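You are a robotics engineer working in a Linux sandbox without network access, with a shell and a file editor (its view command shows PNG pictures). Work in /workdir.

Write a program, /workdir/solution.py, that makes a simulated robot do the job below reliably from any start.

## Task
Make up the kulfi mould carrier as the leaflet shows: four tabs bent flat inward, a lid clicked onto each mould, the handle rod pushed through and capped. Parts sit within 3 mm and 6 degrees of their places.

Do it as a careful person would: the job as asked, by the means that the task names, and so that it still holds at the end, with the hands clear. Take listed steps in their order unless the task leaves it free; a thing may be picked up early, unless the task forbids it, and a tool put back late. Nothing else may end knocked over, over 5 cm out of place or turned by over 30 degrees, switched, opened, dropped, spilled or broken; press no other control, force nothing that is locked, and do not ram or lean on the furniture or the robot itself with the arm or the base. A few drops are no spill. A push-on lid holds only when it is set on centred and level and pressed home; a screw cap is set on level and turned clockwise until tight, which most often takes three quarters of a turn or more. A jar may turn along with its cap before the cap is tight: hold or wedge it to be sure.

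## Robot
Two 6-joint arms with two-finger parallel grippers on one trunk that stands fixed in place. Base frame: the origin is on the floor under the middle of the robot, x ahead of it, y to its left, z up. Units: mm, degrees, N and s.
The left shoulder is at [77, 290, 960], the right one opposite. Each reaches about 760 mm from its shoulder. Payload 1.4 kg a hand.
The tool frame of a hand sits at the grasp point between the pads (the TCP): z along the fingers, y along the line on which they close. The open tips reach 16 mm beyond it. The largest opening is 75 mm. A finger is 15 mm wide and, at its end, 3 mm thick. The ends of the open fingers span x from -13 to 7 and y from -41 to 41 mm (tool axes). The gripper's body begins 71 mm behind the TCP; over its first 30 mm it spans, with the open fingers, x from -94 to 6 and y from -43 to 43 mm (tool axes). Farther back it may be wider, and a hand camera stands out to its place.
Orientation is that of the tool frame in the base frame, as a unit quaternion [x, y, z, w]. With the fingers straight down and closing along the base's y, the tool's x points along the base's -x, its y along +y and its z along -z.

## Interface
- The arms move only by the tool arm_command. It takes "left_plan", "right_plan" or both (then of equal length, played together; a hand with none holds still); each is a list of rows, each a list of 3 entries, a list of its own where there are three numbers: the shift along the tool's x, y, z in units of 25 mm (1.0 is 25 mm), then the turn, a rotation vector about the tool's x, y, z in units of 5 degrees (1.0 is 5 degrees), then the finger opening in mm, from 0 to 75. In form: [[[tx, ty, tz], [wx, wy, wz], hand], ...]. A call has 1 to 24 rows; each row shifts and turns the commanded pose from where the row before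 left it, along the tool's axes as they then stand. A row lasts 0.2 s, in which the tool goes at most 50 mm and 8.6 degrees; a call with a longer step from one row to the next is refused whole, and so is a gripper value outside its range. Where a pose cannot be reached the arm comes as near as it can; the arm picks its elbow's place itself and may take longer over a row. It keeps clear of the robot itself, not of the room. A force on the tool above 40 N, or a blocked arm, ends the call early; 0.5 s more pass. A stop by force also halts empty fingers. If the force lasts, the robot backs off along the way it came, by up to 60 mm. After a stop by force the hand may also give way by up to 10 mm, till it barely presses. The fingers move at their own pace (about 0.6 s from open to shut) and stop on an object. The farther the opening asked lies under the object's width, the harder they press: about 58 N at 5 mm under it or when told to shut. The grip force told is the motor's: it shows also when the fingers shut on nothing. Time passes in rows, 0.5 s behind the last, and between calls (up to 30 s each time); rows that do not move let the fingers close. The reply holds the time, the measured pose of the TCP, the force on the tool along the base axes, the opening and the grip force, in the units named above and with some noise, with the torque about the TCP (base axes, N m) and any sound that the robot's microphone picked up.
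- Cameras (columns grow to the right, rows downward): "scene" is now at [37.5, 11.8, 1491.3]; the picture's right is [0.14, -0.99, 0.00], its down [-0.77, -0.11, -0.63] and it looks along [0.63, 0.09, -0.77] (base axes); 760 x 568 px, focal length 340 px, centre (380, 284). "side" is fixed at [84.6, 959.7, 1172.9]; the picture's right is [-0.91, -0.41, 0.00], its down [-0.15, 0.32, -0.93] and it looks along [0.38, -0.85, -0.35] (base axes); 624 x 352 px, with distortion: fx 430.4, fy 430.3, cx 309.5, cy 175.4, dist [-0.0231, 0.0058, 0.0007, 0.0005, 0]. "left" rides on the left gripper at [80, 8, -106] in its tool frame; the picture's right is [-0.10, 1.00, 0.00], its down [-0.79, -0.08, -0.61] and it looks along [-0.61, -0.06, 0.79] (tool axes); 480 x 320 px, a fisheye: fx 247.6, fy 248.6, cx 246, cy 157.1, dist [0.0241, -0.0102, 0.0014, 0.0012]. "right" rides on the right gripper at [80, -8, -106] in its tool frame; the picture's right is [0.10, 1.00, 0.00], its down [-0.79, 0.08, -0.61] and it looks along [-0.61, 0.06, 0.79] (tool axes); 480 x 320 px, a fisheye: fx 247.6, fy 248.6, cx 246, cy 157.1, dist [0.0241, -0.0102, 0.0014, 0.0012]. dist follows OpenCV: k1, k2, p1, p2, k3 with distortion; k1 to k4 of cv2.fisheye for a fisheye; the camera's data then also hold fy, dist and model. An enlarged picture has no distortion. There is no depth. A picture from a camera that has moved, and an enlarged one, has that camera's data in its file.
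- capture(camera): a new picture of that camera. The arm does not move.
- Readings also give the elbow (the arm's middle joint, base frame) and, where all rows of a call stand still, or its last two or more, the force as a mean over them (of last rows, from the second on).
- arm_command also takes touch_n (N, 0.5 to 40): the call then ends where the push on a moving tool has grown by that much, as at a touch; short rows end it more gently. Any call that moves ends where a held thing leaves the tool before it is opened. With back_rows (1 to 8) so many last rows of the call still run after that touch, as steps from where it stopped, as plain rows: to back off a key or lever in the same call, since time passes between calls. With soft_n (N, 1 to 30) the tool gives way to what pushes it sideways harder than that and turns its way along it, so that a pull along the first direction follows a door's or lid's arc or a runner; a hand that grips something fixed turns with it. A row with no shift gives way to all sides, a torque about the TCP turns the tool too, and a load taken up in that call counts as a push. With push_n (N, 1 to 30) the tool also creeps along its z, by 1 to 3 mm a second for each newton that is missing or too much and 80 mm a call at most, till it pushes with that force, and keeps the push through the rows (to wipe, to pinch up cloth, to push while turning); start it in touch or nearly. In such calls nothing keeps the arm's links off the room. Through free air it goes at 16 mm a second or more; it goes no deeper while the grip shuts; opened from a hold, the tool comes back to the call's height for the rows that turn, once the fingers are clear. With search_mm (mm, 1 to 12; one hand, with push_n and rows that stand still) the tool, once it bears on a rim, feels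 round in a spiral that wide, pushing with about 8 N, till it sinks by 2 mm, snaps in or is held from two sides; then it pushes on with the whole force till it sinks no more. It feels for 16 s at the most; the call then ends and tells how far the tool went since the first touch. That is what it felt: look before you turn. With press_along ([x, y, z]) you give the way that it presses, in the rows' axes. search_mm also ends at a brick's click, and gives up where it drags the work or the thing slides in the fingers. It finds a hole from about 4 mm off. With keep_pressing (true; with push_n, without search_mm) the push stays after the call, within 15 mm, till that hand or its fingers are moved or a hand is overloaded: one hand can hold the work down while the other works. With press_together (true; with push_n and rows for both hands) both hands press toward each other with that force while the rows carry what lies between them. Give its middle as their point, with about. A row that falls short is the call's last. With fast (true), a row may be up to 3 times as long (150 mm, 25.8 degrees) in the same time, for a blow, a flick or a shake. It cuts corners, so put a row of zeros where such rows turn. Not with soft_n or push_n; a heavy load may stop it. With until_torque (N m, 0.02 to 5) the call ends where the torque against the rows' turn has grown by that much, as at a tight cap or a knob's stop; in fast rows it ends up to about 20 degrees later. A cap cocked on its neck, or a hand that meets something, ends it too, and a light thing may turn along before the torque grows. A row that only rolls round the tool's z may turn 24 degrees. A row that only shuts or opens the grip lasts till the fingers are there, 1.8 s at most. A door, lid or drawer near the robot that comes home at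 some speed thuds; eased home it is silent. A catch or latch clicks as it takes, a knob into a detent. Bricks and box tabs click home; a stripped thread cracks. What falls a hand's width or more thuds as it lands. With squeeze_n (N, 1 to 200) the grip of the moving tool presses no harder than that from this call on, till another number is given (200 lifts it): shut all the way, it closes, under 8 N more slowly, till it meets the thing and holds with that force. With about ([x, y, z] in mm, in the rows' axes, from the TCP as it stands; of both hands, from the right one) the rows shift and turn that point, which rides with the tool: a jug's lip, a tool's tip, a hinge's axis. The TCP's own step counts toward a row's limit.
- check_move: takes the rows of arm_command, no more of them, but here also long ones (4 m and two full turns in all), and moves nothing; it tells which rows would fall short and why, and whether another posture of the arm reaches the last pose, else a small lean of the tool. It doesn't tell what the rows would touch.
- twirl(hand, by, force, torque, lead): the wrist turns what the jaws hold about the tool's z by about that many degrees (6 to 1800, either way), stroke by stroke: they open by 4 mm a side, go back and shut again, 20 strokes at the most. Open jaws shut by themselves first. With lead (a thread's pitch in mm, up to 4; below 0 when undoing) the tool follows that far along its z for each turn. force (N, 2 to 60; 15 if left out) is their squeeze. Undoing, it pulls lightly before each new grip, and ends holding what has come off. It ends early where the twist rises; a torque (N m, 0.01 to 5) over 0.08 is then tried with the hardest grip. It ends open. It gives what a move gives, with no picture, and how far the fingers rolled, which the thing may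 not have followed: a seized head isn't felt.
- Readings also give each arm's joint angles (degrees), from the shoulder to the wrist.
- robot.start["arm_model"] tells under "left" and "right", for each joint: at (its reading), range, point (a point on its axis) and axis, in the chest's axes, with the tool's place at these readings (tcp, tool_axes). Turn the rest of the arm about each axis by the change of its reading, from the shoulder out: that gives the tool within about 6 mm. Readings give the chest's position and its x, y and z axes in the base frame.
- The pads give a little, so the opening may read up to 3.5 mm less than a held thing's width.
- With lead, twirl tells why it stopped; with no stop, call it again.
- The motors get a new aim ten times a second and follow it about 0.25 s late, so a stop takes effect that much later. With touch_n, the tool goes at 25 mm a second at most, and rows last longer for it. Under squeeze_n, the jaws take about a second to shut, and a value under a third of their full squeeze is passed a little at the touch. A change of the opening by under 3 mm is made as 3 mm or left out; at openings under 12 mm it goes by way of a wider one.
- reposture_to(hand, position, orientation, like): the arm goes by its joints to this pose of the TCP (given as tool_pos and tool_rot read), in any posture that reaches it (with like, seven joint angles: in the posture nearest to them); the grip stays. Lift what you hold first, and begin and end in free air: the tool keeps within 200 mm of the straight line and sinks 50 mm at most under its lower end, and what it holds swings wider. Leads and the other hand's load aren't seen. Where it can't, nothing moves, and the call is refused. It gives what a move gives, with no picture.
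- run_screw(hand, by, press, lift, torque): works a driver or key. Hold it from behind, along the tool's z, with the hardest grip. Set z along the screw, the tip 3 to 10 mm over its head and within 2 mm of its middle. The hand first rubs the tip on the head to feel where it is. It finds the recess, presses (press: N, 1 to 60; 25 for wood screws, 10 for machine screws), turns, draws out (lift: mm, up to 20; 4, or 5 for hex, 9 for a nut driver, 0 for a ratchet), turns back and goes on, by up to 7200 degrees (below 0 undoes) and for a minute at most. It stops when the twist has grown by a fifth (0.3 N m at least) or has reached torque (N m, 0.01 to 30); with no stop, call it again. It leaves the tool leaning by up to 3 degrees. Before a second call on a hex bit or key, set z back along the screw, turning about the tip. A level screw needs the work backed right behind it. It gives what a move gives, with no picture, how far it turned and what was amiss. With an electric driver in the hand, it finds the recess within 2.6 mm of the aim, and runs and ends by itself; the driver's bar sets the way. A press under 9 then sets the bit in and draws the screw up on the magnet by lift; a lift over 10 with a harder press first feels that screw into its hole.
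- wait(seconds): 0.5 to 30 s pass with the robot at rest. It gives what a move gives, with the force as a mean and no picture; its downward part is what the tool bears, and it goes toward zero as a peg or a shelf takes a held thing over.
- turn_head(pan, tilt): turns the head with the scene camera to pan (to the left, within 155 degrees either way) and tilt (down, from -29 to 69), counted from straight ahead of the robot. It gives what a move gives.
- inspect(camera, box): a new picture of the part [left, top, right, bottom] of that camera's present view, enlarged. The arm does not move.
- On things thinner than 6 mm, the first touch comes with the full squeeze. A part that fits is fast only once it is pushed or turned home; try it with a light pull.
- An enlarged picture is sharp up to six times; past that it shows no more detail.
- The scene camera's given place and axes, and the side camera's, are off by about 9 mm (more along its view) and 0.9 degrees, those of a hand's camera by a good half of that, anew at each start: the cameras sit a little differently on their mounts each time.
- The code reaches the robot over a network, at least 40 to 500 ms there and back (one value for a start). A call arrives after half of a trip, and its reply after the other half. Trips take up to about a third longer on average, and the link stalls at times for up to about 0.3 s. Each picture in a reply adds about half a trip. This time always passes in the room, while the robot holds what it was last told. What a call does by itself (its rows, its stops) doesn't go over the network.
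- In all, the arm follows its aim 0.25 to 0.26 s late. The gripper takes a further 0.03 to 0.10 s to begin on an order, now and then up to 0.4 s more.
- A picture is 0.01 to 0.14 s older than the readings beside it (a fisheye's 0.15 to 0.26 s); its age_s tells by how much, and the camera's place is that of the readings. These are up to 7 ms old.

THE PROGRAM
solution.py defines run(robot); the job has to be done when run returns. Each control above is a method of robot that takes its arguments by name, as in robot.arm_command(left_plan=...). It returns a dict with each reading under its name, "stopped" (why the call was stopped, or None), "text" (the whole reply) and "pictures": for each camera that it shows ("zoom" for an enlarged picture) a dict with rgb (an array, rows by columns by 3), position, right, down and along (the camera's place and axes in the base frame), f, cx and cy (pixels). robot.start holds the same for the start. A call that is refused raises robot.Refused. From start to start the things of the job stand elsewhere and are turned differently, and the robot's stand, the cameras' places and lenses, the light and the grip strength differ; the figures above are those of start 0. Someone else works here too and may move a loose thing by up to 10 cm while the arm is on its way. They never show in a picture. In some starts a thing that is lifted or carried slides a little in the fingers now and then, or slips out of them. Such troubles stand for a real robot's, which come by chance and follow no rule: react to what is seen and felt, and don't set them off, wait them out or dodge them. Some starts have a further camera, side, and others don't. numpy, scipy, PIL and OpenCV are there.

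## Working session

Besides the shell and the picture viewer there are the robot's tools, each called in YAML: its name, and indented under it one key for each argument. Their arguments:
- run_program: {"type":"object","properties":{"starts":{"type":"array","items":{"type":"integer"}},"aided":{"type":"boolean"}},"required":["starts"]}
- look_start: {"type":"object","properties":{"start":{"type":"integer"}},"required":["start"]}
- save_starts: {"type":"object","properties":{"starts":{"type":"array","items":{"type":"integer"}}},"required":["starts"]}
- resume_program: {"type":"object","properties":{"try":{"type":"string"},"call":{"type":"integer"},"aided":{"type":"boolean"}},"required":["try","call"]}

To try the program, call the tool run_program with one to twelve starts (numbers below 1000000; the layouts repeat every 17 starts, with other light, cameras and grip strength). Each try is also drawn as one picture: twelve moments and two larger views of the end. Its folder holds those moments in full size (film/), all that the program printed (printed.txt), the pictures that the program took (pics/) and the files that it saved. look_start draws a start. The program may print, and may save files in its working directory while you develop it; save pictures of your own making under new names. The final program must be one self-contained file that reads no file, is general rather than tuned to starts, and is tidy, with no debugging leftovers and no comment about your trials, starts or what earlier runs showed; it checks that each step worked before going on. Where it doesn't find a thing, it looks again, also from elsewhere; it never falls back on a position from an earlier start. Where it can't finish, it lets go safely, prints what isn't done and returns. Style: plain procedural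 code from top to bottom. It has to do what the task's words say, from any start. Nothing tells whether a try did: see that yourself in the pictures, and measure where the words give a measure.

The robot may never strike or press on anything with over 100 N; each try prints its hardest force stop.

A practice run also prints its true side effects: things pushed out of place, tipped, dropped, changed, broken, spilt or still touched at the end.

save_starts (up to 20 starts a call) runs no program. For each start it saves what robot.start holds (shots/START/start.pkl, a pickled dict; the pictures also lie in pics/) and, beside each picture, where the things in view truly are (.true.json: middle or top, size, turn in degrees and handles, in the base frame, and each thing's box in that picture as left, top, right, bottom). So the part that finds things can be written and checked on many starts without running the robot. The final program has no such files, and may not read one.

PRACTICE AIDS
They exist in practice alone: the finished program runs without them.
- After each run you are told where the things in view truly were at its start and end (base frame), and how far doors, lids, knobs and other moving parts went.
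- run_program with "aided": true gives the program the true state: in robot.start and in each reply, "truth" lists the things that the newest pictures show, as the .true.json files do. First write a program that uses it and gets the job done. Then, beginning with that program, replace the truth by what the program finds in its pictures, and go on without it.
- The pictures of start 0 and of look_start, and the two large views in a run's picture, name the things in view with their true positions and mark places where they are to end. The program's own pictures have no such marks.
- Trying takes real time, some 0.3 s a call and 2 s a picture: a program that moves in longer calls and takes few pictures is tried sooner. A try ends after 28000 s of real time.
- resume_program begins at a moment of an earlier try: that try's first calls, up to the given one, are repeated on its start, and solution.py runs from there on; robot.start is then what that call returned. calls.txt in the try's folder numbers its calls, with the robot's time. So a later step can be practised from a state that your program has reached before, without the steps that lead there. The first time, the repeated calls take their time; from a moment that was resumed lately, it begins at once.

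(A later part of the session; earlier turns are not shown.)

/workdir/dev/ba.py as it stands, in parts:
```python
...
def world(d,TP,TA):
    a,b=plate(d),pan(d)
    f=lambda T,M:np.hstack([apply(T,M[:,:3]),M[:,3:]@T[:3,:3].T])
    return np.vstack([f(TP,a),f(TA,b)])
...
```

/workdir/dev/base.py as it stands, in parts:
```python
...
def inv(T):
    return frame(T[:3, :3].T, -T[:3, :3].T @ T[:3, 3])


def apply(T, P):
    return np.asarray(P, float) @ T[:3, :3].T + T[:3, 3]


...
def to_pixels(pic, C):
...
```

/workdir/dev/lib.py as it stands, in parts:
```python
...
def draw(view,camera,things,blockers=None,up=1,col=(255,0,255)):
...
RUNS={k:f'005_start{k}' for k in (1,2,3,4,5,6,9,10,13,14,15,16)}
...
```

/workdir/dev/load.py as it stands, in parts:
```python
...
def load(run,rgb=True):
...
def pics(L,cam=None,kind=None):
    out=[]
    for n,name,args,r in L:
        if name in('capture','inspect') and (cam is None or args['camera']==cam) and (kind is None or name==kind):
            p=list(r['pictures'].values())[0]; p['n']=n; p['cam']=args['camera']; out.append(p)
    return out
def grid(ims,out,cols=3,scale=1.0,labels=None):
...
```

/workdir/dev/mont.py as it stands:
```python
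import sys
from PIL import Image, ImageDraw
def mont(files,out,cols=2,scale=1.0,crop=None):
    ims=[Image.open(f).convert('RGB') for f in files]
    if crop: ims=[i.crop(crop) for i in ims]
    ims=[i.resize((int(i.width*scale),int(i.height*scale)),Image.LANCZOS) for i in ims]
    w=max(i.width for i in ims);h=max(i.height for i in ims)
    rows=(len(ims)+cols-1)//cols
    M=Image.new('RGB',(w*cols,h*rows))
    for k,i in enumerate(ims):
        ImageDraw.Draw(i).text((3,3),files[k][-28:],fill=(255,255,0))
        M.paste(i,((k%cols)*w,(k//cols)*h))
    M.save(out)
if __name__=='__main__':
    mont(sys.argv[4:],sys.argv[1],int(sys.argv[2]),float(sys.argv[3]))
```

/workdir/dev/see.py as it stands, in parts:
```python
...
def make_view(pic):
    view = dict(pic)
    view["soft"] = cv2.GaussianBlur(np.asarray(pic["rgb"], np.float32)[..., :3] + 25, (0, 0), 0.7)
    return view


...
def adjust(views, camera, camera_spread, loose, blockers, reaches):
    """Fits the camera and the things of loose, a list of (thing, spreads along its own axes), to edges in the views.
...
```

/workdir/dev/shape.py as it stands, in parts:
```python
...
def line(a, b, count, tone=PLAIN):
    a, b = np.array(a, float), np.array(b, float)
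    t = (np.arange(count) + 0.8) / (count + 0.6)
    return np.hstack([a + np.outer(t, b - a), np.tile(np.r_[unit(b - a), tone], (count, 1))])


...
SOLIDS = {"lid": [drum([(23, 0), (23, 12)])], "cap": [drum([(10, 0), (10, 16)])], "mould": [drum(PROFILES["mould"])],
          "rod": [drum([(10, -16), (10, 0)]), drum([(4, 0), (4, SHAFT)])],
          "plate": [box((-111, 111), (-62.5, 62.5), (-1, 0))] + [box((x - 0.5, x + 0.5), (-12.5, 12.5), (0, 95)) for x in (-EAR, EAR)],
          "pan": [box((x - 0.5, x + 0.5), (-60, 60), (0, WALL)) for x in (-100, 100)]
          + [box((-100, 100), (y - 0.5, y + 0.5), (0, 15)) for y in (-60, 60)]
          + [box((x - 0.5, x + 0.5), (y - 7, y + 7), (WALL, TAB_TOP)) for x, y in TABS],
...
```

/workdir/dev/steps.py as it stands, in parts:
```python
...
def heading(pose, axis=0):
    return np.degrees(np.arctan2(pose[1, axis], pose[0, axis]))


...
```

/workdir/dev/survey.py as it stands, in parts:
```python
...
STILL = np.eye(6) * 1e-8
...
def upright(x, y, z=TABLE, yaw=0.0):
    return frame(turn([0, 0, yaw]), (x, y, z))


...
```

```bash
cd /workdir/dev; sed -n 331,620p job.py; cat main.py exp.py
```

```text
    seats = sorted(seats, key=lambda s: -reach_of(right, plate["pose"] @ s[0]))
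    for seat, under in seats[:1]:
        goal = plate["pose"] @ seat
        while True:
            plan = best_plan(plan_carry(w, arm, t, [goal], under) for t in loose(w, kind) for arm in w["arms"].values())
            if plan["merit"] > -4:
                return plan, seat, under

            def suits(P):
                trial = {"kind": kind, "pose": P}
                return any(plan_carry(w, arm, trial, [goal], under)["merit"] > max(plan["merit"] + 2, -4) for arm in w["arms"].values() if reach_of(arm, P) < 600)

            aside = best_plan(plan_aside(w, t, suits) for t in loose(w, kind)[:3])
            if aside["merit"] <= POOR < plan["merit"]:
                return plan, seat, under
            carry_aside(w, aside, "a %s to the carrier" % kind)


def set_mould(w, plan, seat):
    arm, mould, plate = plan["arm"], plan["thing"], one(w, "plate")
    seat = inv(plate["pose"]) @ plan["goal"]
    take(w, plan)
    travel(w, arm, shifted(hand_for(arm, plate["pose"] @ seat), 70 * UP))
    for _ in range(4):
        look_at_carrier(w, arm)
        T = hand_for(arm, plate["pose"] @ seat)
        if enter(w, arm, T, (56, 50, 44, 36)):
            break
        log("mould caught", difference(hand_pose(arm), T))
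        bear(w, arm, [wound_up(arm, shifted(T, 70 * UP))])
    else:
        raise Trouble("a mould does not go into its hole")
    glide(w, arm, shifted(T, 18 * UP), 6.0)
    glide(w, arm, shifted(T, -1 * UP), 5.0)
    log("mould down", difference(hand_pose(arm), T))
    let_go(w, arm, plate["pose"] @ seat)
    attach(w, mould, seat)


def set_moulds(w):
    while True:
        taken = [t["seat"][:2, 3] for t in all_of(w, "mould") if "seat" in t]
        seats = [(frame(None, (*h, 2 - DECK)), []) for h in HOLES if all(np.linalg.norm(p - h) > 20 for p in taken)]
        if not seats:
            return
        plan, seat, _ = next_carry(w, "mould", seats)
        set_mould(w, plan, seat)


def press_lids(w):
    while True:
        seats = [(t["seat"] @ frame(None, (0, 0, 77)), [t]) for t in all_of(w, "mould") if "lid" not in t]
        if not seats:
            break
        plan, seat, under = next_carry(w, "lid", seats)
        press_lid(w, plan, under[0])
    for lid in all_of(w, "lid"):
        if not lid["fast"]:
            lid["fast"] = poke(w, apply(lid["pose"], (0, 0, LID_HEIGHT)), [lid], 12, 32)


def press_lid(w, plan, mould):
    arm, lid, plate = plan["arm"], plan["thing"], one(w, "plate")
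    seat = inv(plate["pose"]) @ plan["goal"]
    take(w, plan)
    travel(w, arm, shifted(hand_for(arm, plate["pose"] @ seat), 35 * UP))
    w["heard"] = ""
    for _ in range(4):
        look_at_carrier(w, arm)
        T = hand_for(arm, plate["pose"] @ seat)
        middle = apply(plate["pose"] @ seat, (0, 0, 6))
        enter(w, arm, T, (14, 10, 6))
        bear(w, arm, [wound_up(arm, T, -3 * UP, middle)])
        log("lid down", difference(hand_pose(arm), T))
        if short_of(arm, T) < 4:
            break
        bear(w, arm, [wound_up(arm, shifted(T, 28 * UP))])
    else:
        raise Trouble("a lid does not go onto its mould")
    snapped = any(pulse(w, [(arm, T, -force * UP, middle)]) for force in (21, 25))
    log("lid pressed", snapped, difference(hand_pose(arm), T))
    let_go(w, arm, plate["pose"] @ seat)
    attach(w, lid, seat)
    mould["lid"], lid["fast"] = lid, snapped


# ---------------------------------------------------------------- the rod and its cap

def rod_seat(w):
    """Where the rod ends up in the plate's frame, with its head to the left."""
    s = np.sign(one(w, "plate")["pose"][1, 0])
    return frame(turn([0, 0, 90 + 90 * s]) @ turn([0, 90, 0]), (s * (EAR + 1), 0, EYE))


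def watch(w, arm, points):
    """Brings a hand's camera to where it sees points from low down, and leaves the head its view of them."""
    field, best = obstacles(w, arm), (POOR, None)
    for azimuth, distance, tilt in [(a, d, t) for a in (45, 35, 55, 25, 65) for d in (250, 290, 330) for t in (70, 60)]:
        R = hand_axes(azimuth, tilt)
        T = frame(R, np.mean(points, 0) - R @ (arm["mount"][:3, 3] + distance * unit((-0.3, 0, 0.95))))
        score = merit(arm, field, [T], hand_skin(arm["width"]), best[0] + 0.5)
        if score > best[0] and not any(hidden(points, w["head"][:3, 3], b, 15).any() for b in arm_body(dict(arm, q=joints_to(arm, T)))):
            best = (score, T)
    if best[1] is None:
        raise Trouble("no place to watch the rod from")
    travel(w, arm, best[1])


def front_end(arm, eye):
    """The end of the carried rod or cap that goes in first, as a thing of its own."""
    load = carried_thing(arm)
    if load["kind"] == "cap":
        return {"kind": "cap", "pose": load["pose"]}
    pose = load["pose"] @ frame(None, (0, 0, SHAFT))
    M = silhouette([(4, -44), (4, -30), (4, -16), (4, -1.6), (2.5, 0)], apply(inv(pose), eye), 24, PLAIN)
    M = M[(M[:, 2] > -2) | (abs(M[:, 5]) > 0.9)]
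    shading = M[M[:, 2] < -4] * [0.5, 0.5, 1, 1, 1, 1, 1, 1, 1]
    return {"kind": "tip", "pose": pose, "outline": np.vstack([M, shading]), "middle": (0, 0, -20)}


def camera_on_plate(view, camera, plate, blockers):
    """The camera, shifted so that the plate is where the picture shows it. None if it does not show."""
    seen = dict(plate)
    slide(view, camera, seen, 6 * camera[:3, :2].T, blockers)
    adjust([view], camera, STILL, [(seen, [2, 2, 2, 0.01, 0.01, 0.01])], blockers + [seen], [3, 2, 1.5, 1, 0.7])
    log("on plate %.2f/%d" % (seen["match"], seen["seen"]), (seen["pose"] - plate["pose"])[:3, 3])
    return shifted(camera, (plate["pose"] - seen["pose"])[:3, 3]) if seen["match"] > 0.5 and seen["seen"] > 10 else None


def end_shift(w, arm, views, far):
    """How far from its supposed place the views, (picture, camera), show the load's front end."""
    plate, axes = one(w, "plate"), carried_thing(arm)["pose"][:3, :3]
    blockers = [t for t in w["things"] if "seat" in t] + [part for a in w["arms"].values() for part in arm_body(a)]
    views = [(view, camera_on_plate(view, camera, plate, blockers + [arm["load"]])) for view, camera in views]
    views = [(view, camera, front_end(arm, camera[:3, 3])) for view, camera in views if camera is not None]
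    change, support = np.zeros(3), np.zeros(1)
    for spans, step in ((np.array([far, far, 6]), 1.2), (np.array([1.5, 1.5, 1.5]), 0.25)) if views else ():
        shifts = change + np.stack(np.meshgrid(*[np.arange(-s, s + 0.1, step) for s in spans]), -1).reshape(-1, 3) @ axes.T
        support = np.array([scan(view, camera, end, shifts, step, blockers + [plate]) for view, camera, end in views])
        best = (support.sum(0) - 0.004 * np.linalg.norm(shifts, axis=1)).argmax()
        change, support = shifts[best], support[:, best]
        log("end", change, support)
    w.setdefault("dbg", []).append((w["robot"].n, plate["pose"], [(c, e) for _, c, e in views], change))
    if support.max() < 0.25:
        raise Trouble("the %s is not to be seen at the ear" % arm["load"]["kind"])
    return change


def sight_load(w, arm, watcher, target, far):
    """Corrects how the load is held from two pictures of its front end next to target. Returns the size of the change."""
    camera = watcher["fix"] @ modelled_camera(watcher, watcher["errors"])
    eye, end = apply(one(w, "plate")["pose"], target), apply(hand_pose(arm), working_point(arm))
    points = np.array([p + (25 + far / 2) * d for p in (eye, end) for d in np.vstack([np.eye(3), -np.eye(3)])])
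    close = hand_zoom(w, watcher, pixel_box(watcher["lens"], camera, points, 40))
    change = end_shift(w, arm, [(close, camera), (head_zoom(w, points), w["head"])], far)
    pose = carried_thing(arm)["pose"]
    if arm["load"]["kind"] == "rod":
        pose = swung(pose, pose[:3, 3], np.degrees(np.cross(pose[:3, 2], change) / SHAFT))
    arm["hold"] = inv(hand_pose(arm)) @ shifted(pose, end + change - apply(pose, apply(inv(arm["hold"]), working_point(arm))))
    return np.linalg.norm(change)


def thread_eye(w, arm, watcher, seat, depth):
    """Takes the rod's tip through the eye that lies depth mm along the seated rod. A miss shows by the carrier giving way."""
    plate, target = one(w, "plate"), apply(seat, (0, 0, depth))

    def line_up():
        return hand_for(arm, plate["pose"] @ seat @ frame(None, (0, 0, depth - SHAFT))), -(plate["pose"] @ seat)[:3, 2]

    find_carrier(w)
    for attempt in range(8):
        for far in (12 if depth else 30, 12, 12):
            T, back = line_up()
            arrive(w, arm, shifted(T, 25 * back), 2.0, 3.0, 8.0, back)
            if sight_load(w, arm, watcher, target, far) < 4:
                break
        T, back = line_up()
        arrive(w, arm, shifted(T, 3.5 * back), 1.0, 1.5, 5.0, back)
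        log("before eye", way_to(arm, T))
        glide(w, arm, shifted(T, -9 * back), 2.5)
        find_carrier(w)
        if short_of(arm, *line_up()) < -4:
            sight_load(w, arm, watcher, target, 3)
        T, back = line_up()
        log("eye", way_to(arm, T), difference(hand_pose(arm), T))
        if short_of(arm, T, back) < -4:
            return
        bear(w, arm, [wound_up(arm, shifted(T, 20 * back))])
    raise Trouble("the rod does not go through an eye")


def push_rod(w):
    arm, watcher, plate, rod = w["arms"]["left"], w["arms"]["right"], one(w, "plate"), one(w, "rod")
    if rod is None:
        raise Trouble("the rod is missing")
    if "seat" in rod:
        return
    goal = plate["pose"] @ rod_seat(w)
    plan = plan_carry(w, arm, rod, [goal], [], -goal[:3, 2])
    if plan["merit"] <= POOR:
        raise Trouble("no way to take the rod")
    log("rod", "%.1f" % plan["merit"], (plan["pose"] @ plan["grasp"])[:3, 2], (plan["goal"] @ plan["grasp"])[:3, 2])
    seat = inv(plate["pose"]) @ plan["goal"]

    def along(short):
        return hand_for(arm, plate["pose"] @ seat @ frame(None, (0, 0, -short)))

    take(w, plan)
    travel(w, arm, along(SHAFT + 37))
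    look(w, arm)
    watch(w, watcher, apply(plate["pose"] @ seat, [(0, 0, 0), (0, 0, -40)]))
    thread_eye(w, arm, watcher, seat, 0)
    watch(w, watcher, apply(plate["pose"] @ seat, [(0, 0, 2 * EAR), (0, 0, 2 * EAR - 40)]))
    for short in np.linspace(SHAFT - 35, 70, 5):
        glide(w, arm, along(short), 8.0)
        log("along", way_to(arm, along(short)), arm["force"])
    thread_eye(w, arm, watcher, seat, 2 * EAR)
    seat = seat @ frame(None, (0, 0, -short_of(arm, along(0), -goal[:3, 2])))
    let_go(w, arm, plate["pose"] @ seat)
    attach(w, rod, seat)


def cap_seat(w):
    return rod_seat(w) @ frame(None, (0, 0, 2 * EAR + 3))


def back_rod(w, arm):
    """Pushes the rod home with the backs of the shut fingers, and leaves them there. Returns that pose in the plate's frame."""
    plate, rod = one(w, "plate"), one(w, "rod")
    goal, G = plate["pose"] @ rod_seat(w), shifted(grasps("rod")[0][0][0], (5, 0, -16))
    score, pose = best_spin(arm, obstacles(w, arm, [rod]), [goal], G, range(-24, 25, 8), 0, (0, 25), POOR, -goal[:3, 2])
    if score <= POOR:
        raise Trouble("no way to hold the rod")
    G = inv(plate["pose"]) @ pose @ G
    travel(w, arm, shifted(plate["pose"] @ G, 45 * UP - 22 * goal[:3, 2]), 0)
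    look_at_carrier(w, arm)
    arrive(w, arm, shifted(plate["pose"] @ G, -20 * goal[:3, 2]), 1.5, 2.5)
    bear(w, arm, [wound_up(arm, plate["pose"] @ G, 1.0 * goal[:3, 2])], 3)
    log("backed", difference(hand_pose(arm), plate["pose"] @ G))
    attach(w, rod, rod_seat(w))
    return G


def press_cap(w):
    arm, other, plate, cap = w["arms"]["right"], w["arms"]["left"], one(w, "plate"), one(w, "cap")
    if cap is None:
        raise Trouble("the cap is missing")
    if "seat" in cap:
        return
    goal = plate["pose"] @ cap_seat(w)

    def plan_from(pose):
        return plan_carry(dict(w, things=[t for t in w["things"] if t is not cap]), arm, dict(cap, pose=pose), [goal], [], goal[:3, 2])

    if plan_from(cap["pose"])["merit"] < -2:
        carry_aside(w, plan_aside(w, cap, lambda P: reach_of(arm, P) < 520 and plan_from(P)["merit"] > -2), "the cap to the right hand")
    plan = dict(plan_from(cap["pose"]), thing=cap)
    log("cap", "%.1f" % plan["merit"], (plan["pose"] @ plan["grasp"])[:3, 2], (plan["goal"] @ plan["grasp"])[:3, 2], joints_to(arm, plan["goal"] @ plan["grasp"]))
    seat, back = inv(plate["pose"]) @ plan["goal"], goal[:3, 2]
    take(w, plan)
    travel(w, arm, shifted(hand_for(arm, plate["pose"] @ seat), 45 * back))
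    behind = back_rod(w, other)
    w["heard"] = ""
    for attempt in range(4):
        arrive(w, arm, shifted(hand_for(arm, plate["pose"] @ seat), 26 * back), 1.5, 3.0, 8.0, back)
        sight_load(w, arm, arm, apply(rod_seat(w), (0, 0, 2 * EAR)), 5)
        T, back = hand_for(arm, plate["pose"] @ seat), (plate["pose"] @ seat)[:3, 2]
        middle = apply(plate["pose"] @ seat, (0, 0, 8))
        enter(w, arm, T, (18, 13, 8), back)
        bear(w, arm, [wound_up(arm, T, -2 * back, middle)])
        log("cap on", way_to(arm, T), difference(hand_pose(other), plate["pose"] @ behind))
        if short_of(arm, T, back) < 7:
            break
        bear(w, arm, [wound_up(arm, shifted(T, 24 * back))])
    else:
        raise Trouble("the cap does not go onto the rod")
    head = apply(plate["pose"] @ rod_seat(w), (0, 0, -16))
    for force in (12, 18, 24, 30):
        snapped = pulse(w, [(arm, T, -force * back, middle), (other, plate["pose"] @ behind, force * back, head)])
        log("cap pressed", force, snapped, way_to(arm, T), difference(hand_pose(other), plate["pose"] @ behind))
        if snapped:
            break
    bear(w, other, [wound_up(other, shifted(hand_pose(other), -20 * back))])
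    let_go(w, arm, plate["pose"] @ seat, back)
    attach(w, cap, seat)
    cap["fast"] = snapped


# ---------------------------------------------------------------- when something has gone amiss

def still_held(arm):
    return arm["load"] is not None and abs(arm["width"] - HANDLING[arm["load"]["kind"]][0] + 1) < 4


def back_out(w, arm):
    """Takes a hand back the way it came, to where it last stood in free air."""
    if arm["load"] and not still_held(arm):
        w["lost"], arm["load"] = carried_thing(arm), None
    if not arm["load"] and arm["grip"] < 16 and arm["width"] > 0.5:
        grip(w, arm, arm["width"] + 8)
    if arm["hover"] is not None and gap(arm["hover"], hand_pose(arm))[0] > 8:
        glide(w, arm, arm["hover"], 8.0)


def shows(views, camera, thing, blockers):
    """Whether the pictures show a thing at or near its place; it is moved to fit."""
    seen = dict(thing)
    adjust(views, camera, STILL, [(seen, np.minimum(SPREADS.get(thing["kind"], STANDING), 4))], blockers, [5, 4, 3, 2, 1.5, 1.5])
    if seen["match"] > 0.6:
        thing["pose"] = seen["pose"]
    return seen["match"] > 0.6 or seen["seen"] < 10


def survey_again(w):
    views, arms = head_tiles(w), [part for arm in w["arms"].values() for part in arm_body(arm)]
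    if "seat" in (one(w, "pan") or {}):
        find_carrier(w)
        for cover in all_of(w, "cover"):
            stand = find_large(views, w["head"], "stand", around(cover["pose"], 110), [t for t in w["things"] if t is not cover] + arms)
            cover.update(stand or {})
            log("stand", stand and (stand["match"], stand["pose"][:3, 3]))
    for kind in ("pan", "plate") if "seat" not in (one(w, "pan") or {}) else ():
        last = one(w, kind) or w["lost"]
        if not (one(w, kind) and shows(views, w["head"], last, w["things"] + arms)):
            drop(w, last)
            w["things"] += [t for t in [find_large(views, w["head"], kind, around(last["pose"], 150), w["things"] + arms)] if t]
    for thing in loose(w, "mould", "lid", "cap", "rod"):
        if not shows(views, w["head"], thing, w["things"] + arms):
            drop(w, thing)
    add_found(w, views, w["head"], WORK_AREA, arms)
    settle_in_block(w)
    log("surveyed", {k: missing(w, k) for k in COUNTS if missing(w, k)})


def take_stock(w):
    """Looks over the table once the plate has uncovered its stand."""
    if "stock" not in w:
        w["stock"] = True
        survey_again(w)


def recover(w):
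    note_reading(w, w["robot"].wait(seconds=1))
    for arm in w["arms"].values():
        back_out(w, arm)
    for arm in w["arms"].values():
        if arm["load"]:
            park(w, other_arm(w, arm))
            set_down(w, arm, arm["load"]["home"])
    for arm in w["arms"].values():
        park(w, arm)
    survey_again(w)


def make_up(w):
    for kind in ("pan", "plate"):
        if missing(w, kind):
            raise Trouble("the %s is missing" % kind)
    for step in (place_pan, fit_plate, bend_tabs, take_stock, set_moulds, press_lids, push_rod, press_cap):
        step(w)
    for arm in w["arms"].values():
        park(w, arm)


FROM = "*"


def run(robot):
    w = restore(Logged(robot))
    t0 = _time.time()
    try:
        if not w["things"]:
            first_survey(w)
            log("first", {k: missing(w, k) for k in COUNTS if missing(w, k)})
            for arm in w["arms"].values():
                calibrate(w, arm)
                park(w, arm)
        for attempt in range(7):
            try:
                if attempt:
                    recover(w)
                    checkpoint(w, "rec%d" % attempt)
                make_up(w)
                log("DONE", [t.get("fast") for t in w["things"] if t["kind"] in ("tab", "lid", "cap")])
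                print("done after", attempt, "troubles")
                break
            except Trouble as trouble:
                log("TROUBLE", trouble, [f.name for f in _tb.extract_tb(trouble.__traceback__)][1:])
        snap(w, apply(w["spot"], SKINS["plate"][:, :3] * [1.4, 1.4, 1] + DECK * UP))
    except Exception:
        log(_tb.format_exc())
        print("EXC")
    log("real", _time.time() - t0)
    _pickle.dump(w.get("dbg"), open("dbg.pkl", "wb"))
```

```bash
cd /workdir/dev; cat devrun.py logw.py brief.sh build.sh last.py lib.py load.py; ls ../runs | tail -8; ls ../runs/026_start1 | head -30
```

```text
import glob as _glob, time as _time, traceback as _tb
np.set_printoptions(precision=2, suppress=True, linewidth=170)
_W = {}
FROM = "*"


def log(*a):
    with open("notes.txt", "a") as f:
        print("[%d]" % _W["w"]["robot"].n, *a, file=f)


def checkpoint(w, name):
    r = w["robot"].wait(seconds=0.5)
    note_reading(w, r)
    key = "%.2f_%.1f_%.1f" % (r["time"], r["left_tool_pos"][0], r["right_tool_pos"][0])
    _pickle.dump({k: v for k, v in w.items() if k != "robot"}, open("ck_%s_%s.pkl" % (name, key), "wb"))
    log("CHECKPOINT", name, key)


def restore(robot):
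    r = robot.start
    if r["time"] < 1:
        w = new_world(robot)
    else:
        files = sorted(_glob.glob("/workdir/runs/%s/ck_*.pkl" % FROM), key=lambda f: abs(float(f.split("_")[-3]) - r["time"]))
        w = _pickle.load(open(files[0], "rb"))
        _note_reading(w, r)
        for side, arm in w["arms"].items():
            arm.setdefault("lens", _pickle.load(open("/workdir/shots/0/start.pkl", "rb"))["pictures"][side])
        w["robot"] = robot
    _W["w"] = w
    return w


_place_hand = place_hand


def place_hand(arm, views, things, focus=()):
    before = [f["pose"] for f, _ in focus]
    errors = arm["errors"].copy()
    out = _place_hand(arm, views, things, focus)
    d = difference(hand_pose(arm), modelled_hand(arm, errors))
    log("look", arm["side"][0], "%.2f/%d" % out, d, *["| %s %.2f/%d %s" % (f["kind"], f["match"], f["seen"], difference(f["pose"], b)) for (f, _), b in zip(focus, before)])
    with open("looks.pkl", "ab") as f:
        _pickle.dump((_W["w"]["robot"].n, dict(arm), [dict(t) for t in things], [dict(t) for t, _ in focus]), f)
    return out


def snap(w, points, arm=None):
    return head_zoom(w, points)


_fit_load = fit_load


def fit_load(arm, views):
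    before = arm["hold"]
    out = _fit_load(arm, views)
    log("load", arm["load"]["kind"], "%.2f" % out, difference(inv(before) @ arm["hold"], np.eye(4)))
    return out


_head_look = head_look


def head_look(w, focus, *a, **k):
    for arm in w["arms"].values():
        if arm["load"]:
            carried_thing(arm)
    before = [f["pose"] for f, _ in focus]
    out = _head_look(w, focus, *a, **k)
    log("head", *["| %s %.2f/%d %s" % (f["kind"], f["match"], f["seen"], difference(f["pose"], b)) for (f, _), b in zip(focus, before)])
    with open("heads.pkl", "ab") as f:
        _pickle.dump((_W["w"]["robot"].n, w["head"], [dict(t) for t in w["things"]], [dict(t) for t, _ in focus]), f)
    return out


_note_reading = note_reading


def note_reading(w, reply):
    _note_reading(w, reply)
    for row in reply["text"].split("\n"):
        k = row.split(":")[0]
        if not (k.startswith(("left_", "right_", "chest", "head pan", "time", "stops so far")) or "allow a turn" in k):
            log("TEXT", row[:200])


_take = take


def take(w, plan):
    G = plan["pose"] @ plan["grasp"]
    log("TAKE", plan["arm"]["side"], plan["thing"]["kind"], plan["pose"][:3, 3].round(), "tilt %.0f merit %.1f" % (np.degrees(np.arccos(-G[2, 2])), plan["merit"]),
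        "" if plan["goal"] is None else plan["goal"][:3, 3].round())
    _take(w, plan)


def _stepper(step):
    def wrapped(w):
        n = w["robot"].n
        step(w)
        if w["robot"].n > n:
            checkpoint(w, step.__name__.replace("_", ""))
    return wrapped


place_pan, fit_plate, take_stock, set_moulds, press_lids, push_rod = map(_stepper, (place_pan, fit_plate, take_stock, set_moulds, press_lids, push_rod))
import pickle as _pickle


class Logged:
    def __init__(self, robot):
        self.robot, self.start, self.Refused, self.n = robot, robot.start, robot.Refused, 0
        self.file = open("log.pkl", "wb")
        self.note("start", {}, robot.start)

    def note(self, name, args, r):
        lean = dict(r)
        lean["pictures"] = {c: {k: v for k, v in p.items() if k != "rgb"} for c, p in r.get("pictures", {}).items()}
        _pickle.dump((self.n, name, args, lean), self.file)
        self.file.flush()

    def __getattr__(self, name):
        def call(**args):
            self.n += 1
            r = getattr(self.robot, name)(**args)
            self.note(name, args, r)
            return r
        return call
#!/bin/bash
# usage: brief.sh run [extra-regex]
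grep -E "TAKE|TROUBLE|TEXT|CHECKPOINT|DONE|surveyed|first|stand|real|caught|Error|File${2:+|$2}" /workdir/runs/$1/notes.txt | grep -v "heard: snap" | sed 's/CHECKPOINT/CK/; s/  */ /g' | cut -c1-170
#!/bin/bash
cd /workdir/dev
cat base.py shape.py see.py survey.py arm.py plan.py steps.py job.py main.py logw.py devrun.py ${1:-exp.py} > ../solution.py
python -c "import ast;ast.parse(open('/workdir/solution.py').read())"
import sys; sys.path.insert(0,'/workdir/dev')
from load import *
# usage: last.py run cols scale i j k...  (indices into the list of pictures; or from:to by call number)
L=load(sys.argv[1]);P=pics(L);S=[]
for a in sys.argv[4:]:
    if ':' in a: lo,hi=a.split(':');S+=[p for p in P if int(lo)<=p['n']<=int(hi or 9999)]
    else: S.append(P[int(a)])
grid([p['rgb'] for p in S],'/workdir/dev/a.png',int(sys.argv[2]),float(sys.argv[3]),[p['n'] for p in S])
import sys; sys.path.insert(0,'/workdir/dev')
import os,time
from load import *
for _m in ('base','shape','see','survey','arm','plan','steps','job','main'):
    _f=f'/workdir/dev/{_m}.py'
    if os.path.exists(_f): exec(compile(open(_f).read(),_f,'exec'))
def draw(view,camera,things,blockers=None,up=1,col=(255,0,255)):
    img=cv2.resize(view['rgb'],None,fx=up,fy=up,interpolation=cv2.INTER_CUBIC)
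    for t in things:
        M=visible_outline(t,camera[:3,3],things if blockers is None else blockers)
        if not len(M): continue
        uv,n,g,ok=project(view,camera,M,None)
        for u,v in (uv[ok]+0.5)*up-0.5:
            img[int(round(v)),int(round(u))]=col
    return img
RUNS={k:f'005_start{k}' for k in (1,2,3,4,5,6,9,10,13,14,15,16)}
def truth(L):
    N={'carrier pan':'pan','hole plate':'plate','kulfi mould':'mould','handle rod':'rod','mould lid':'lid','rod cap':'cap'}
    best=max((x[3]['truth'] for x in L if x[3].get('truth')),key=len)
    return [dict(t,kind=N[t['name']]) for t in best if t['name'] in N]
def bestq(r,s):
    from scipy.optimize import least_squares
    P=read_pose(r,s);q0=read_joints(r,s)
    def f(q):
        d=difference(link_frames(s,q)[-1],P)
        return np.r_[d[:3]/0.06,d[3:]/0.06,(q-q0)/0.05]
    return least_squares(f,q0).x
def jac(s,q):
    T=link_frames(s,q)[-1]
    return np.array([difference(link_frames(s,q+0.01*e)[-1],T)/0.01 for e in np.eye(6)]).T
def log(*a): pass
def fake_world(things=()):
    st=pickle.load(open('/workdir/shots/0/start.pkl','rb'))
    class R: start=st
    w=new_world(R);w['things']=list(things)
    for side,arm in w['arms'].items():
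        s=SIDES[side];arm['q']=joints_for(side,frame(hand_axes(60*s,12),(200,540*s,1010)))
    w['head']=frame(None,(37,11,1491))
    return w
def fake_carrier(x,y,yaw=90):
    w=fake_world([{'kind':'pan','pose':upright(x,y,TABLE,yaw)},{'kind':'plate','pose':upright(x,y,TABLE+DECK,yaw)}])
    join_plate(w);return w
def looks(run,name='looks'):
    f=open(f'/workdir/runs/{run}/{name}.pkl','rb');LK=[]
    while True:
        try: LK.append(pickle.load(f))
        except EOFError: return LK
def scatter(series,xl,yl,size=(420,300),title=''):
    im=np.full((size[1],size[0],3),255,np.uint8)
    f=lambda x,y:(int((x-xl[0])/(xl[1]-xl[0])*size[0]),int((yl[1]-y)/(yl[1]-yl[0])*size[1]))
    st=10**np.floor(np.log10(yl[1]-yl[0]))/2
    for y in np.arange(np.ceil(yl[0]/st)*st,yl[1],st):
        cv2.line(im,f(xl[0],y),f(xl[1],y),(200,200,200) if abs(y)>1e-9 else (0,0,0));cv2.putText(im,'%g'%round(y,3),f(xl[0],y),0,0.35,(0,0,0))
    cv2.line(im,f(0,yl[0]),f(0,yl[1]),(0,0,0));cv2.rectangle(im,(0,0),(size[0]-1,size[1]-1),(0,0,0));cv2.putText(im,title,(60,14),0,0.5,(0,0,0))
    for X,Y,c,r in series:
        for x,y in zip(X,Y): cv2.circle(im,f(x,y),r,c,-1)
    return im
def topview(things,title='',s=0.6):
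    im=np.full((int(540*s),int(1250*s),3),255,np.uint8)
    px=lambda x,y:(int((760-y)*s),int((810-x)*s))
    for x in (300,400,500,600,700): cv2.line(im,px(x,760),px(x,-490),(225,225,225));cv2.putText(im,str(x),px(x,760),0,0.35,(0,0,0))
    for y in range(-400,701,100): cv2.line(im,px(280,y),px(810,y),(225,225,225) if y else (160,160,160))
    for t in things:
        for p in t.get('solids') or SOLIDS[t['kind']]:
            P=np.array([px(*c[:2]) for c in apply(t['pose'],p['corners'])])
            col={'mould':(90,90,90),'lid':(230,170,0),'cap':(255,0,0),'rod':(255,0,0),'plate':(0,0,255),'pan':(0,0,0)}.get(t['kind'],(150,110,60))
            H=cv2.convexHull(P)
            cv2.fillPoly(im,[H],col) if t['kind'] in('mould','lid','cap') else cv2.polylines(im,[H],True,col)
    cv2.putText(im,str(title),(30,16),0,0.6,(0,0,0),1);cv2.rectangle(im,(0,0),(im.shape[1]-1,im.shape[0]-1),(0,0,0));return im
import pickle,glob,os,numpy as np
from PIL import Image
np.set_printoptions(precision=2,suppress=True,linewidth=170)
def load(run,rgb=True):
    if not os.path.isdir(run): run='/workdir/runs/'+run
    L=[]
    with open(run+'/log.pkl','rb') as f:
        while True:
            try: L.append(pickle.load(f))
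            except EOFError: break
    files=sorted(glob.glob(run+'/pics/*.png'),key=lambda f:int(os.path.basename(f).split('_')[0]))
    start=[f for f in files if os.path.basename(f).startswith('000_')]
    files=[f for f in files if f not in start]
    k=0
    for n,name,args,r in L:
        for c,p in r.get('pictures',{}).items():
            if name=='start':
                f=run+f'/pics/000_{c}.png'
                if not os.path.exists(f): continue
            else:
                if k>=len(files): continue
                f=files[k];k+=1
            p['file']=f
            if rgb: p['rgb']=np.array(Image.open(f).convert('RGB'))
    return L
def pics(L,cam=None,kind=None):
    out=[]
    for n,name,args,r in L:
        if name in('capture','inspect') and (cam is None or args['camera']==cam) and (kind is None or name==kind):
            p=list(r['pictures'].values())[0]; p['n']=n; p['cam']=args['camera']; out.append(p)
    return out
def grid(ims,out,cols=3,scale=1.0,labels=None):
    import cv2
    ims=[cv2.resize(np.ascontiguousarray(i),None,fx=scale,fy=scale,interpolation=cv2.INTER_AREA) if scale!=1 else i.copy() for i in ims]
    h=max(i.shape[0] for i in ims);w=max(i.shape[1] for i in ims)
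    M=np.zeros((h*((len(ims)+cols-1)//cols),w*cols,3),np.uint8)
    for k,i in enumerate(ims):
        if i.ndim==2: i=np.dstack([i]*3)
        i=np.ascontiguousarray(i)
        if labels: cv2.putText(i,str(labels[k]),(4,14),0,0.45,(255,255,0),1)
        M[k//cols*h:k//cols*h+i.shape[0],k%cols*w:k%cols*w+i.shape[1]]=i
    Image.fromarray(M).save(out)
020_start0
021_start0
022_start0
023_start0
024_start0
025_start0
026_start1
026_start2
calls.txt
ck_fitplate_235.50_397.4_208.1.pkl
ck_placepan_200.00_400.7_208.2.pkl
ck_presslids_1106.40_200.8_370.4.pkl
ck_pushrod_1175.40_390.1_317.9.pkl
ck_rec1_739.60_202.0_209.1.pkl
ck_setmoulds_692.00_201.7_367.0.pkl
ck_takestock_424.70_200.3_209.3.pkl
dbg.pkl
film
film.png
heads.pkl
log.pkl
looks.pkl
notes.txt
pics
printed.txt
solution.py
```

```bash
cd /workdir/dev; ./brief.sh 026_start1 | head -50; cat ../runs/026_start1/printed.txt | tail -5; ls ../runs/026_start1/film; ls ../shots/1; python - <<'E'
import json
for s in (0,1,2):
    t=json.load(open(f'/workdir/shots/{s}/pics/000_scene.true.json'))
    t=t if isinstance(t,list) else t.get('things',t)
    for x in t:
        if 'mould' not in x['name'] or 'leaf' in x['name']: print(s,{k:v for k,v in x.items() if k!='box'})
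E
```

```text
[7] first {}
[24] TAKE right lid [342. 67. 760.] tilt 10 merit 8.0 [ 335. -320. 760.]
[42] TAKE right lid [424. 43. 760.] tilt 30 merit 6.2 [ 375. -400. 760.]
[60] TAKE left mould [347. 194. 760.] tilt 20 merit 7.2 [415. -80. 760.]
[80] TAKE left pan [467. 198. 760.] tilt 15 merit 8.7 [400. 160. 760.]
[99] CK placepan 200.00_400.7_208.2
[99] TAKE left plate [492. 479. 776.] tilt 15 merit 7.6 [400. 159. 811.]
[126] CK fitplate 235.50_397.4_208.1
[220] stand (np.float64(0.9726027397260274), array([491.33, 478.09, 760. ]))
[220] surveyed {}
[221] CK takestock 424.70_200.3_209.3
[221] TAKE left mould [414. -82. 760.] tilt 20 merit 6.1 [428. 223. 762.]
[244] TAKE left mould [535. 49. 760.] tilt 30 merit 6.3 [362. 221. 761.]
[269] TAKE right mould [ 604. -223. 760.] tilt 40 merit 5.3 [430. 165. 762.]
[306] TAKE right mould [ 528. -249. 760.] tilt 30 merit 5.6 [364. 164. 762.]
[335] TAKE left mould [644. 4. 760.] tilt 55 merit 0.1 [431. 108. 762.]
[358] TAKE right mould [637. -71. 760.] tilt 55 merit 3.8 [365. 105. 762.]
[386] CK setmoulds 692.00_201.7_367.0
[386] TAKE left lid [334. -57. 760.] tilt 10 merit 7.2 [427. 223. 839.]
[400] TROUBLE the fingers missed the lid ['make_up', 'wrapped', 'press_lids', 'press_lid', 'take', 'take']
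[408] surveyed {}
[409] CK rec1 739.60_202.0_209.1
[409] TAKE left lid [387. -81. 760.] tilt 10 merit 7.2 [427. 223. 839.]
[441] TAKE right lid [ 334. -221. 760.] tilt 38 merit 5.6 [362. 222. 838.]
[480] TAKE left lid [ 345. -138. 760.] tilt 20 merit 6.4 [428. 167. 839.]
[510] TAKE right lid [ 335. -319. 760.] tilt 30 merit 6.3 [363. 164. 839.]
[552] TAKE left lid [ 424. -161. 760.] tilt 30 merit 5.2 [431. 108. 839.]
[590] TAKE right lid [ 377. -400. 760.] tilt 20 merit 6.1 [365. 104. 839.]
[620] CK presslids 1106.40_200.8_370.4
[620] TAKE left rod [327. 564. 780.] tilt 1 merit 6.5 [395. 274. 895.]
[670] CK pushrod 1175.40_390.1_317.9
[670] TAKE left cap [453. 332. 760.] tilt 0 merit 8.6 [355. -40. 760.]
[688] TAKE right cap [354. -39. 760.] tilt 0 merit 2.1 [400. 50. 895.]
[725] DONE [True, True, True, True, True, True, True, True, True, True, True]
[726] real 2436.5545794963837
done after 1 troubles
00_0s.png
01_63s.png
02_104s.png
03_151s.png
04_211s.png
05_293s.png
06_461s.png
07_635s.png
08_833s.png
09_982s.png
10_1147s.png
11_1284s.png
pics
start.pkl
0 {'name': 'carrier pan', 'centre': [515.0, 152.0, 786.0], 'size': [202.0, 122.0, 53.0], 'yaw': -85.0, 'tilt': 0, 'foot_top_z': [760.0, 813.0]}
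0 {'name': 'hole plate', 'centre': [533.0, 449.0, 824.0], 'size': [224.0, 124.0, 97.0], 'yaw': -80.0, 'tilt': 0, 'foot_top_z': [776.0, 873.0]}
0 {'name': 'handle rod', 'centre': [407.0, 461.0, 780.0], 'size': [20.0, 20.0, 254.0], 'yaw': -173.0, 'tilt': 90, 'foot_top_z': [768.0, 791.0]}
0 {'name': 'rod cap', 'centre': [611.0, 218.0, 768.0], 'size': [20.0, 20.0, 16.0], 'yaw': 0.0, 'tilt': 0, 'foot_top_z': [760.0, 776.0]}
1 {'name': 'carrier pan', 'centre': [464.0, 198.0, 786.0], 'size': [202.0, 122.0, 53.0], 'yaw': -89.0, 'tilt': 0, 'foot_top_z': [760.0, 813.0]}
1 {'name': 'hole plate', 'centre': [488.0, 478.0, 824.0], 'size': [224.0, 124.0, 97.0], 'yaw': -90.0, 'tilt': 0, 'foot_top_z': [776.0, 873.0]}
1 {'name': 'handle rod', 'centre': [343.0, 455.0, 780.0], 'size': [20.0, 20.0, 254.0], 'yaw': -169.0, 'tilt': 90, 'foot_top_z': [768.0, 791.0]}
1 {'name': 'rod cap', 'centre': [450.0, 332.0, 768.0], 'size': [20.0, 20.0, 16.0], 'yaw': 33.0, 'tilt': 0, 'foot_top_z': [760.0, 776.0]}
2 {'name': 'carrier pan', 'centre': [471.0, 180.0, 786.0], 'size': [202.0, 122.0, 53.0], 'yaw': 14.0, 'tilt': 0, 'foot_top_z': [760.0, 813.0]}
2 {'name': 'hole plate', 'centre': [549.0, 458.0, 819.0], 'size': [224.0, 124.0, 97.0], 'yaw': 92.0, 'tilt': 6, 'foot_top_z': [760.0, 879.0]}
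2 {'name': 'handle rod', 'centre': [414.0, 539.0, 780.0], 'size': [20.0, 20.0, 254.0], 'yaw': 178.0, 'tilt': 90, 'foot_top_z': [768.0, 791.0]}
2 {'name': 'rod cap', 'centre': [480.0, 538.0, 768.0], 'size': [20.0, 20.0, 16.0], 'yaw': 12.0, 'tilt': 0, 'foot_top_z': [760.0, 776.0]}
```

View /workdir/shots/1/pics/000_scene.png

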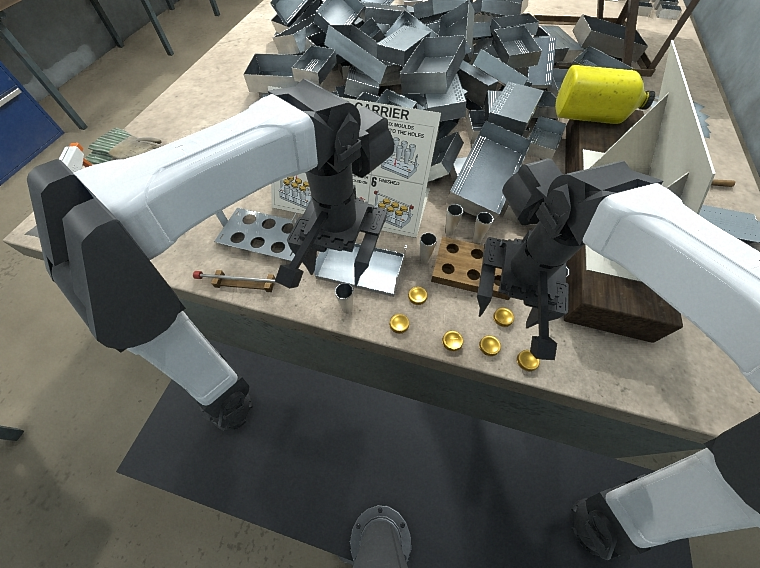

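```bash
cd /workdir/dev; cat > t37.py <<'E'
from lib import *
run=sys.argv[1]
L=load(run);P=pics(L,'scene')
w=pickle.load(open(glob.glob(f'/workdir/runs/{run}/ck_takestock*')[0],'rb'))
v=w['wide'];img=cv2.resize(v['rgb'],None,fx=2,fy=2,interpolation=cv2.INTER_CUBIC)
for t in w['things']:
    if t['kind'] in('beam','leaflet'):
        print(t['kind'],t['pose'][:3,3],heading(t['pose']),t['match'])
        for p in SOLIDS[t['kind']]:
            C=apply(t['pose'],p['corners']);uv=(to_pixels(v,apply(inv(w['head']),C))+0.5)*2
            for i in range(len(uv)):
                for j in range(i):
                    cv2.line(img,tuple(uv[i].astype(int)),tuple(uv[j].astype(int)),(255,0,255),1)
Image.fromarray(img[:800,500:]).save('a.png')
E
python t37.py 026_start1; python mont.py b.png 2 1 ../runs/026_start1/film/06_461s.png ../runs/026_start1/film/07_635s.png; grep -n "" ../runs/026_start1/calls.txt | sed -n '269,272p;304,308p;333,337p' | cut -c1-100
```

```text
leaflet [596.64 294.9  760.  ] 1.64457356172033 0.796875
beam [ 460.53 -393.72  760.  ] -0.6557738535421389 0.75
269:269 498.5 s arm_command
270:270 503.8 s arm_command
271:271 505.1 s arm_command
272:272 510.7 s arm_command
304:304 551.8 s arm_command
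305:305 553.0 s arm_command
306:306 554.8 s arm_command
307:307 556.5 s arm_command
308:308 560.8 s arm_command
333:333 593.7 s arm_command
334:334 594.9 s arm_command
335:335 596.7 s arm_command
336:336 602.7 s arm_command
337:337 607.1 s arm_command
```

View /workdir/dev/a.png

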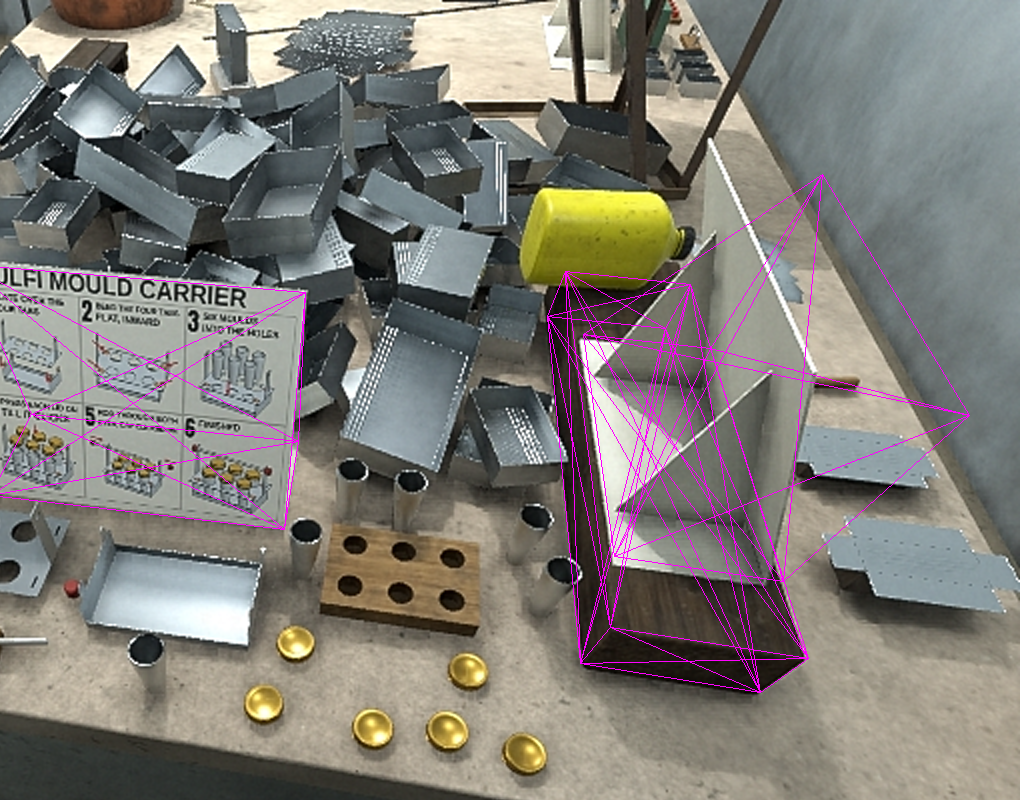

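View /workdir/dev/b.png

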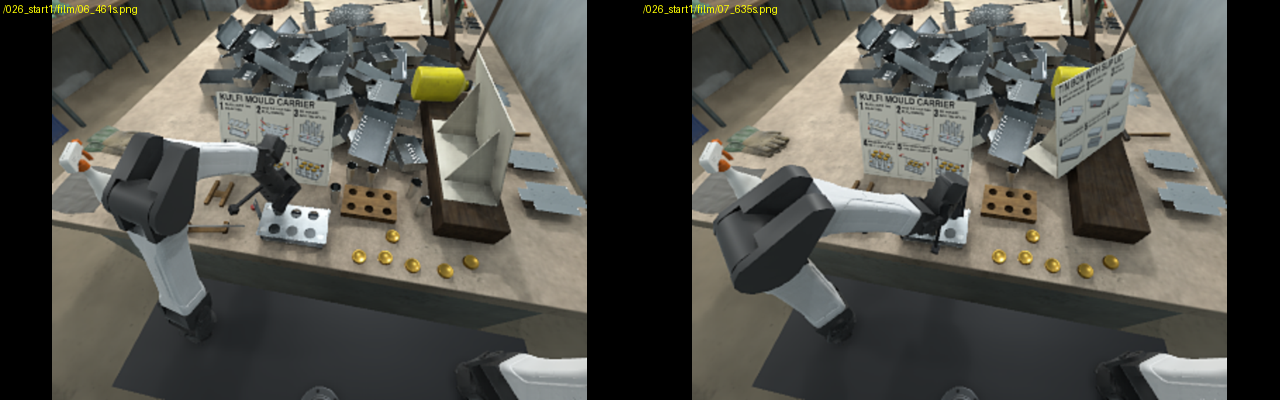

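```bash
cd /workdir/dev; cat t12.py | head -32; python - <<'E'
import pickle
W=pickle.load(open('/workdir/dev/world.pkl','rb'))
print(type(W), W.keys() if isinstance(W,dict) else len(W))
k=list(W)[0]; print(type(W[k]), [type(x) for x in W[k]] if not isinstance(W[k],dict) else W[k].keys())
E
ls ../runs
```

```text
from lib import *
import pickle
D=pickle.load(open('truecam.pkl','rb'))
OUT={}
for k in [int(a) for a in sys.argv[1:]] or RUNS:
    t0=time.time()
    L=load(RUNS[k]);V=[make_view(p) for p in pics(L,'scene','inspect')];C=camera_pose(V[0]);T=truth(L);S=[make_view(pics(L,'scene','capture')[0])]
    pan=find_large(V,C,'pan',((380,680),(-150,420)),[],True)
    block=find_large(V,C,'block',((450,700),(-350,100)),[],True)
    plate=find_large(V,C,'plate',((400,680),(200,720)),[],True)
    W=[pan,block,plate];m0=[w['match'] for w in W]
    C=level_camera(V,C,W)
    leaf=find_large(S,C,'leaflet',((500,760),(0,500)),W);beam=find_large(S,C,'beam',((380,640),(-650,-200)),W)
    W+=[x for x in (leaf,beam) if x]
    W+=find_round(V,C,'mould',WORK_AREA,W,7)
    W+=find_round(V,C,'lid',WORK_AREA,W,7)
    W+=[find_rod(V,C,WORK_AREA,W)]
    W+=find_round(V,C,'cap',WORK_AREA,W,2)
    Ct=D[k][0];G=Ct@inv(C);rv=turn_vector(G[:3,:3])
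    print(k,'%.0fs'%(time.time()-t0),'tilt err',rv[:2],'h err %.1f'%(C[2,3]-Ct[2,3]),np.array(m0),{kind:np.array([w['match'] for w in W if w['kind']==kind]) for kind in ('leaflet','beam','mould','lid','rod','cap')})
    Gp=frame(turn([0,0,rv[2]]));Gp[:2,3]=Ct[:2,3]-(Gp[:3,:3]@C[:3,3])[:2]
    E=[]
    for w in W:
        P=Gp@w['pose'];c=apply(P,(0,0,111)) if w['kind']=='rod' else apply(P,(0,0,47)) if w['kind']=='plate' else P[:3,3]
        d=[c[:2]-t['centre'][:2] for t in T if t['kind']==w['kind']]
        if d: E.append(min(np.linalg.norm(x) for x in d))
    print('   err',np.array(E).round(1),'mz',np.array([w['pose'][2,3]-760 for w in W if w['kind'] in('mould','plate','rod')]).round(1),[(w['pose'][:3,3]-block['pose'][:3,3]).round(0)[:2] for w in (leaf,beam) if w])
    OUT[k]=(C,W,Gp)
if len(OUT)>5: pickle.dump(OUT,open('world.pkl','wb'))
grid([draw(S[0],C,W,up=2)[:700]],'a.png',1)
<class 'dict'> dict_keys([1, 2, 3, 4, 5, 6, 9, 10, 13, 14, 15, 16])
<class 'tuple'> [<class 'numpy.ndarray'>, <class 'list'>, <class 'numpy.ndarray'>]
002_start0
003_start0
003_start17
003_start8
004_start8
005_start1
005_start10
005_start13
005_start14
005_start15
005_start16
005_start2
005_start3
005_start4
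005_start5
005_start6
005_start9
006_start0
007_start0
008_start0
009_start0
010_start0
011_start0
012_start0
013_start0
014_start0
015_start0
016_start0
017_start0
018_start0
019_start0
020_start0
021_start0
022_start0
023_start0
024_start0
025_start0
026_start1
026_start2
```

```bash
cd /workdir/dev; cat > t38.py <<'E'
from lib import *
W=pickle.load(open('world.pkl','rb'))
ims=[]
for k in W:
    L=load(RUNS[k]);S=make_view(pics(L,'scene','capture')[0]);C,T,_=W[k]
    beam=[t for t in T if t['kind']=='beam'][0]
    best=None
    for x in range(290,341,10):
      for y in (-100,-90):
        for z in (80,):
            t={'kind':'leaflet','pose':beam['pose']@upright(x,y,z,90)}
            adjust([S],C,STILL,[(t,[15,15,3,0.01,0.01,2])],[],[14,10,8,6,4,3,2])
            if best is None or t['match']>best['match']: best=t
    rel=inv(beam['pose'])@best['pose']
    print(k,beam['pose'][:3,3],'%.1f'%heading(beam['pose']),rel[:3,3],'%.1f %.2f'%(heading(rel),best['match']))
    ims.append(draw(S,C,[best,beam],[],up=1)[20:380,440:760])
grid(ims,'a.png',6,1,list(W))
E
python t38.py
```

```text
1 [ 460.56 -394.02  760.  ] -0.6 [344.47 -91.22  80.25] 88.7 0.48
2 [ 501.49 -347.55  760.  ] -0.6 [336.9  -90.5   79.58] 90.4 0.39
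3 [ 524.32 -391.01  760.  ] -0.7 [285.99 -92.68  78.99] 90.0 0.47
4 [ 517.17 -539.38  760.  ] -0.1 [270.03 -84.73  79.03] 89.8 0.34
5 [ 506.82 -343.66  760.  ] -1.1 [321.36 -92.87  80.06] 88.6 0.50
6 [ 514.29 -455.13  760.  ] -0.8 [300.6  -95.35  80.16] 89.7 0.41
9 [ 508.86 -336.87  760.  ] -0.2 [293.13 -97.84  79.93] 89.9 0.50
10 [ 504.64 -389.29  760.  ] -0.3 [288.62 -90.89  79.83] 90.7 0.38
13 [ 501.22 -400.23  760.  ] -1.1 [302.69 -99.84  80.34] 89.3 0.34
14 [ 456.36 -396.57  760.  ] -0.3 [307.13 -91.27  79.64] 90.5 0.38
15 [ 493.03 -344.49  760.  ] -1.0 [328.45 -94.04  80.2 ] 90.1 0.48
16 [ 505.93 -550.32  760.  ] 0.4 [276.52 -84.83  79.66] 89.9 0.38
```

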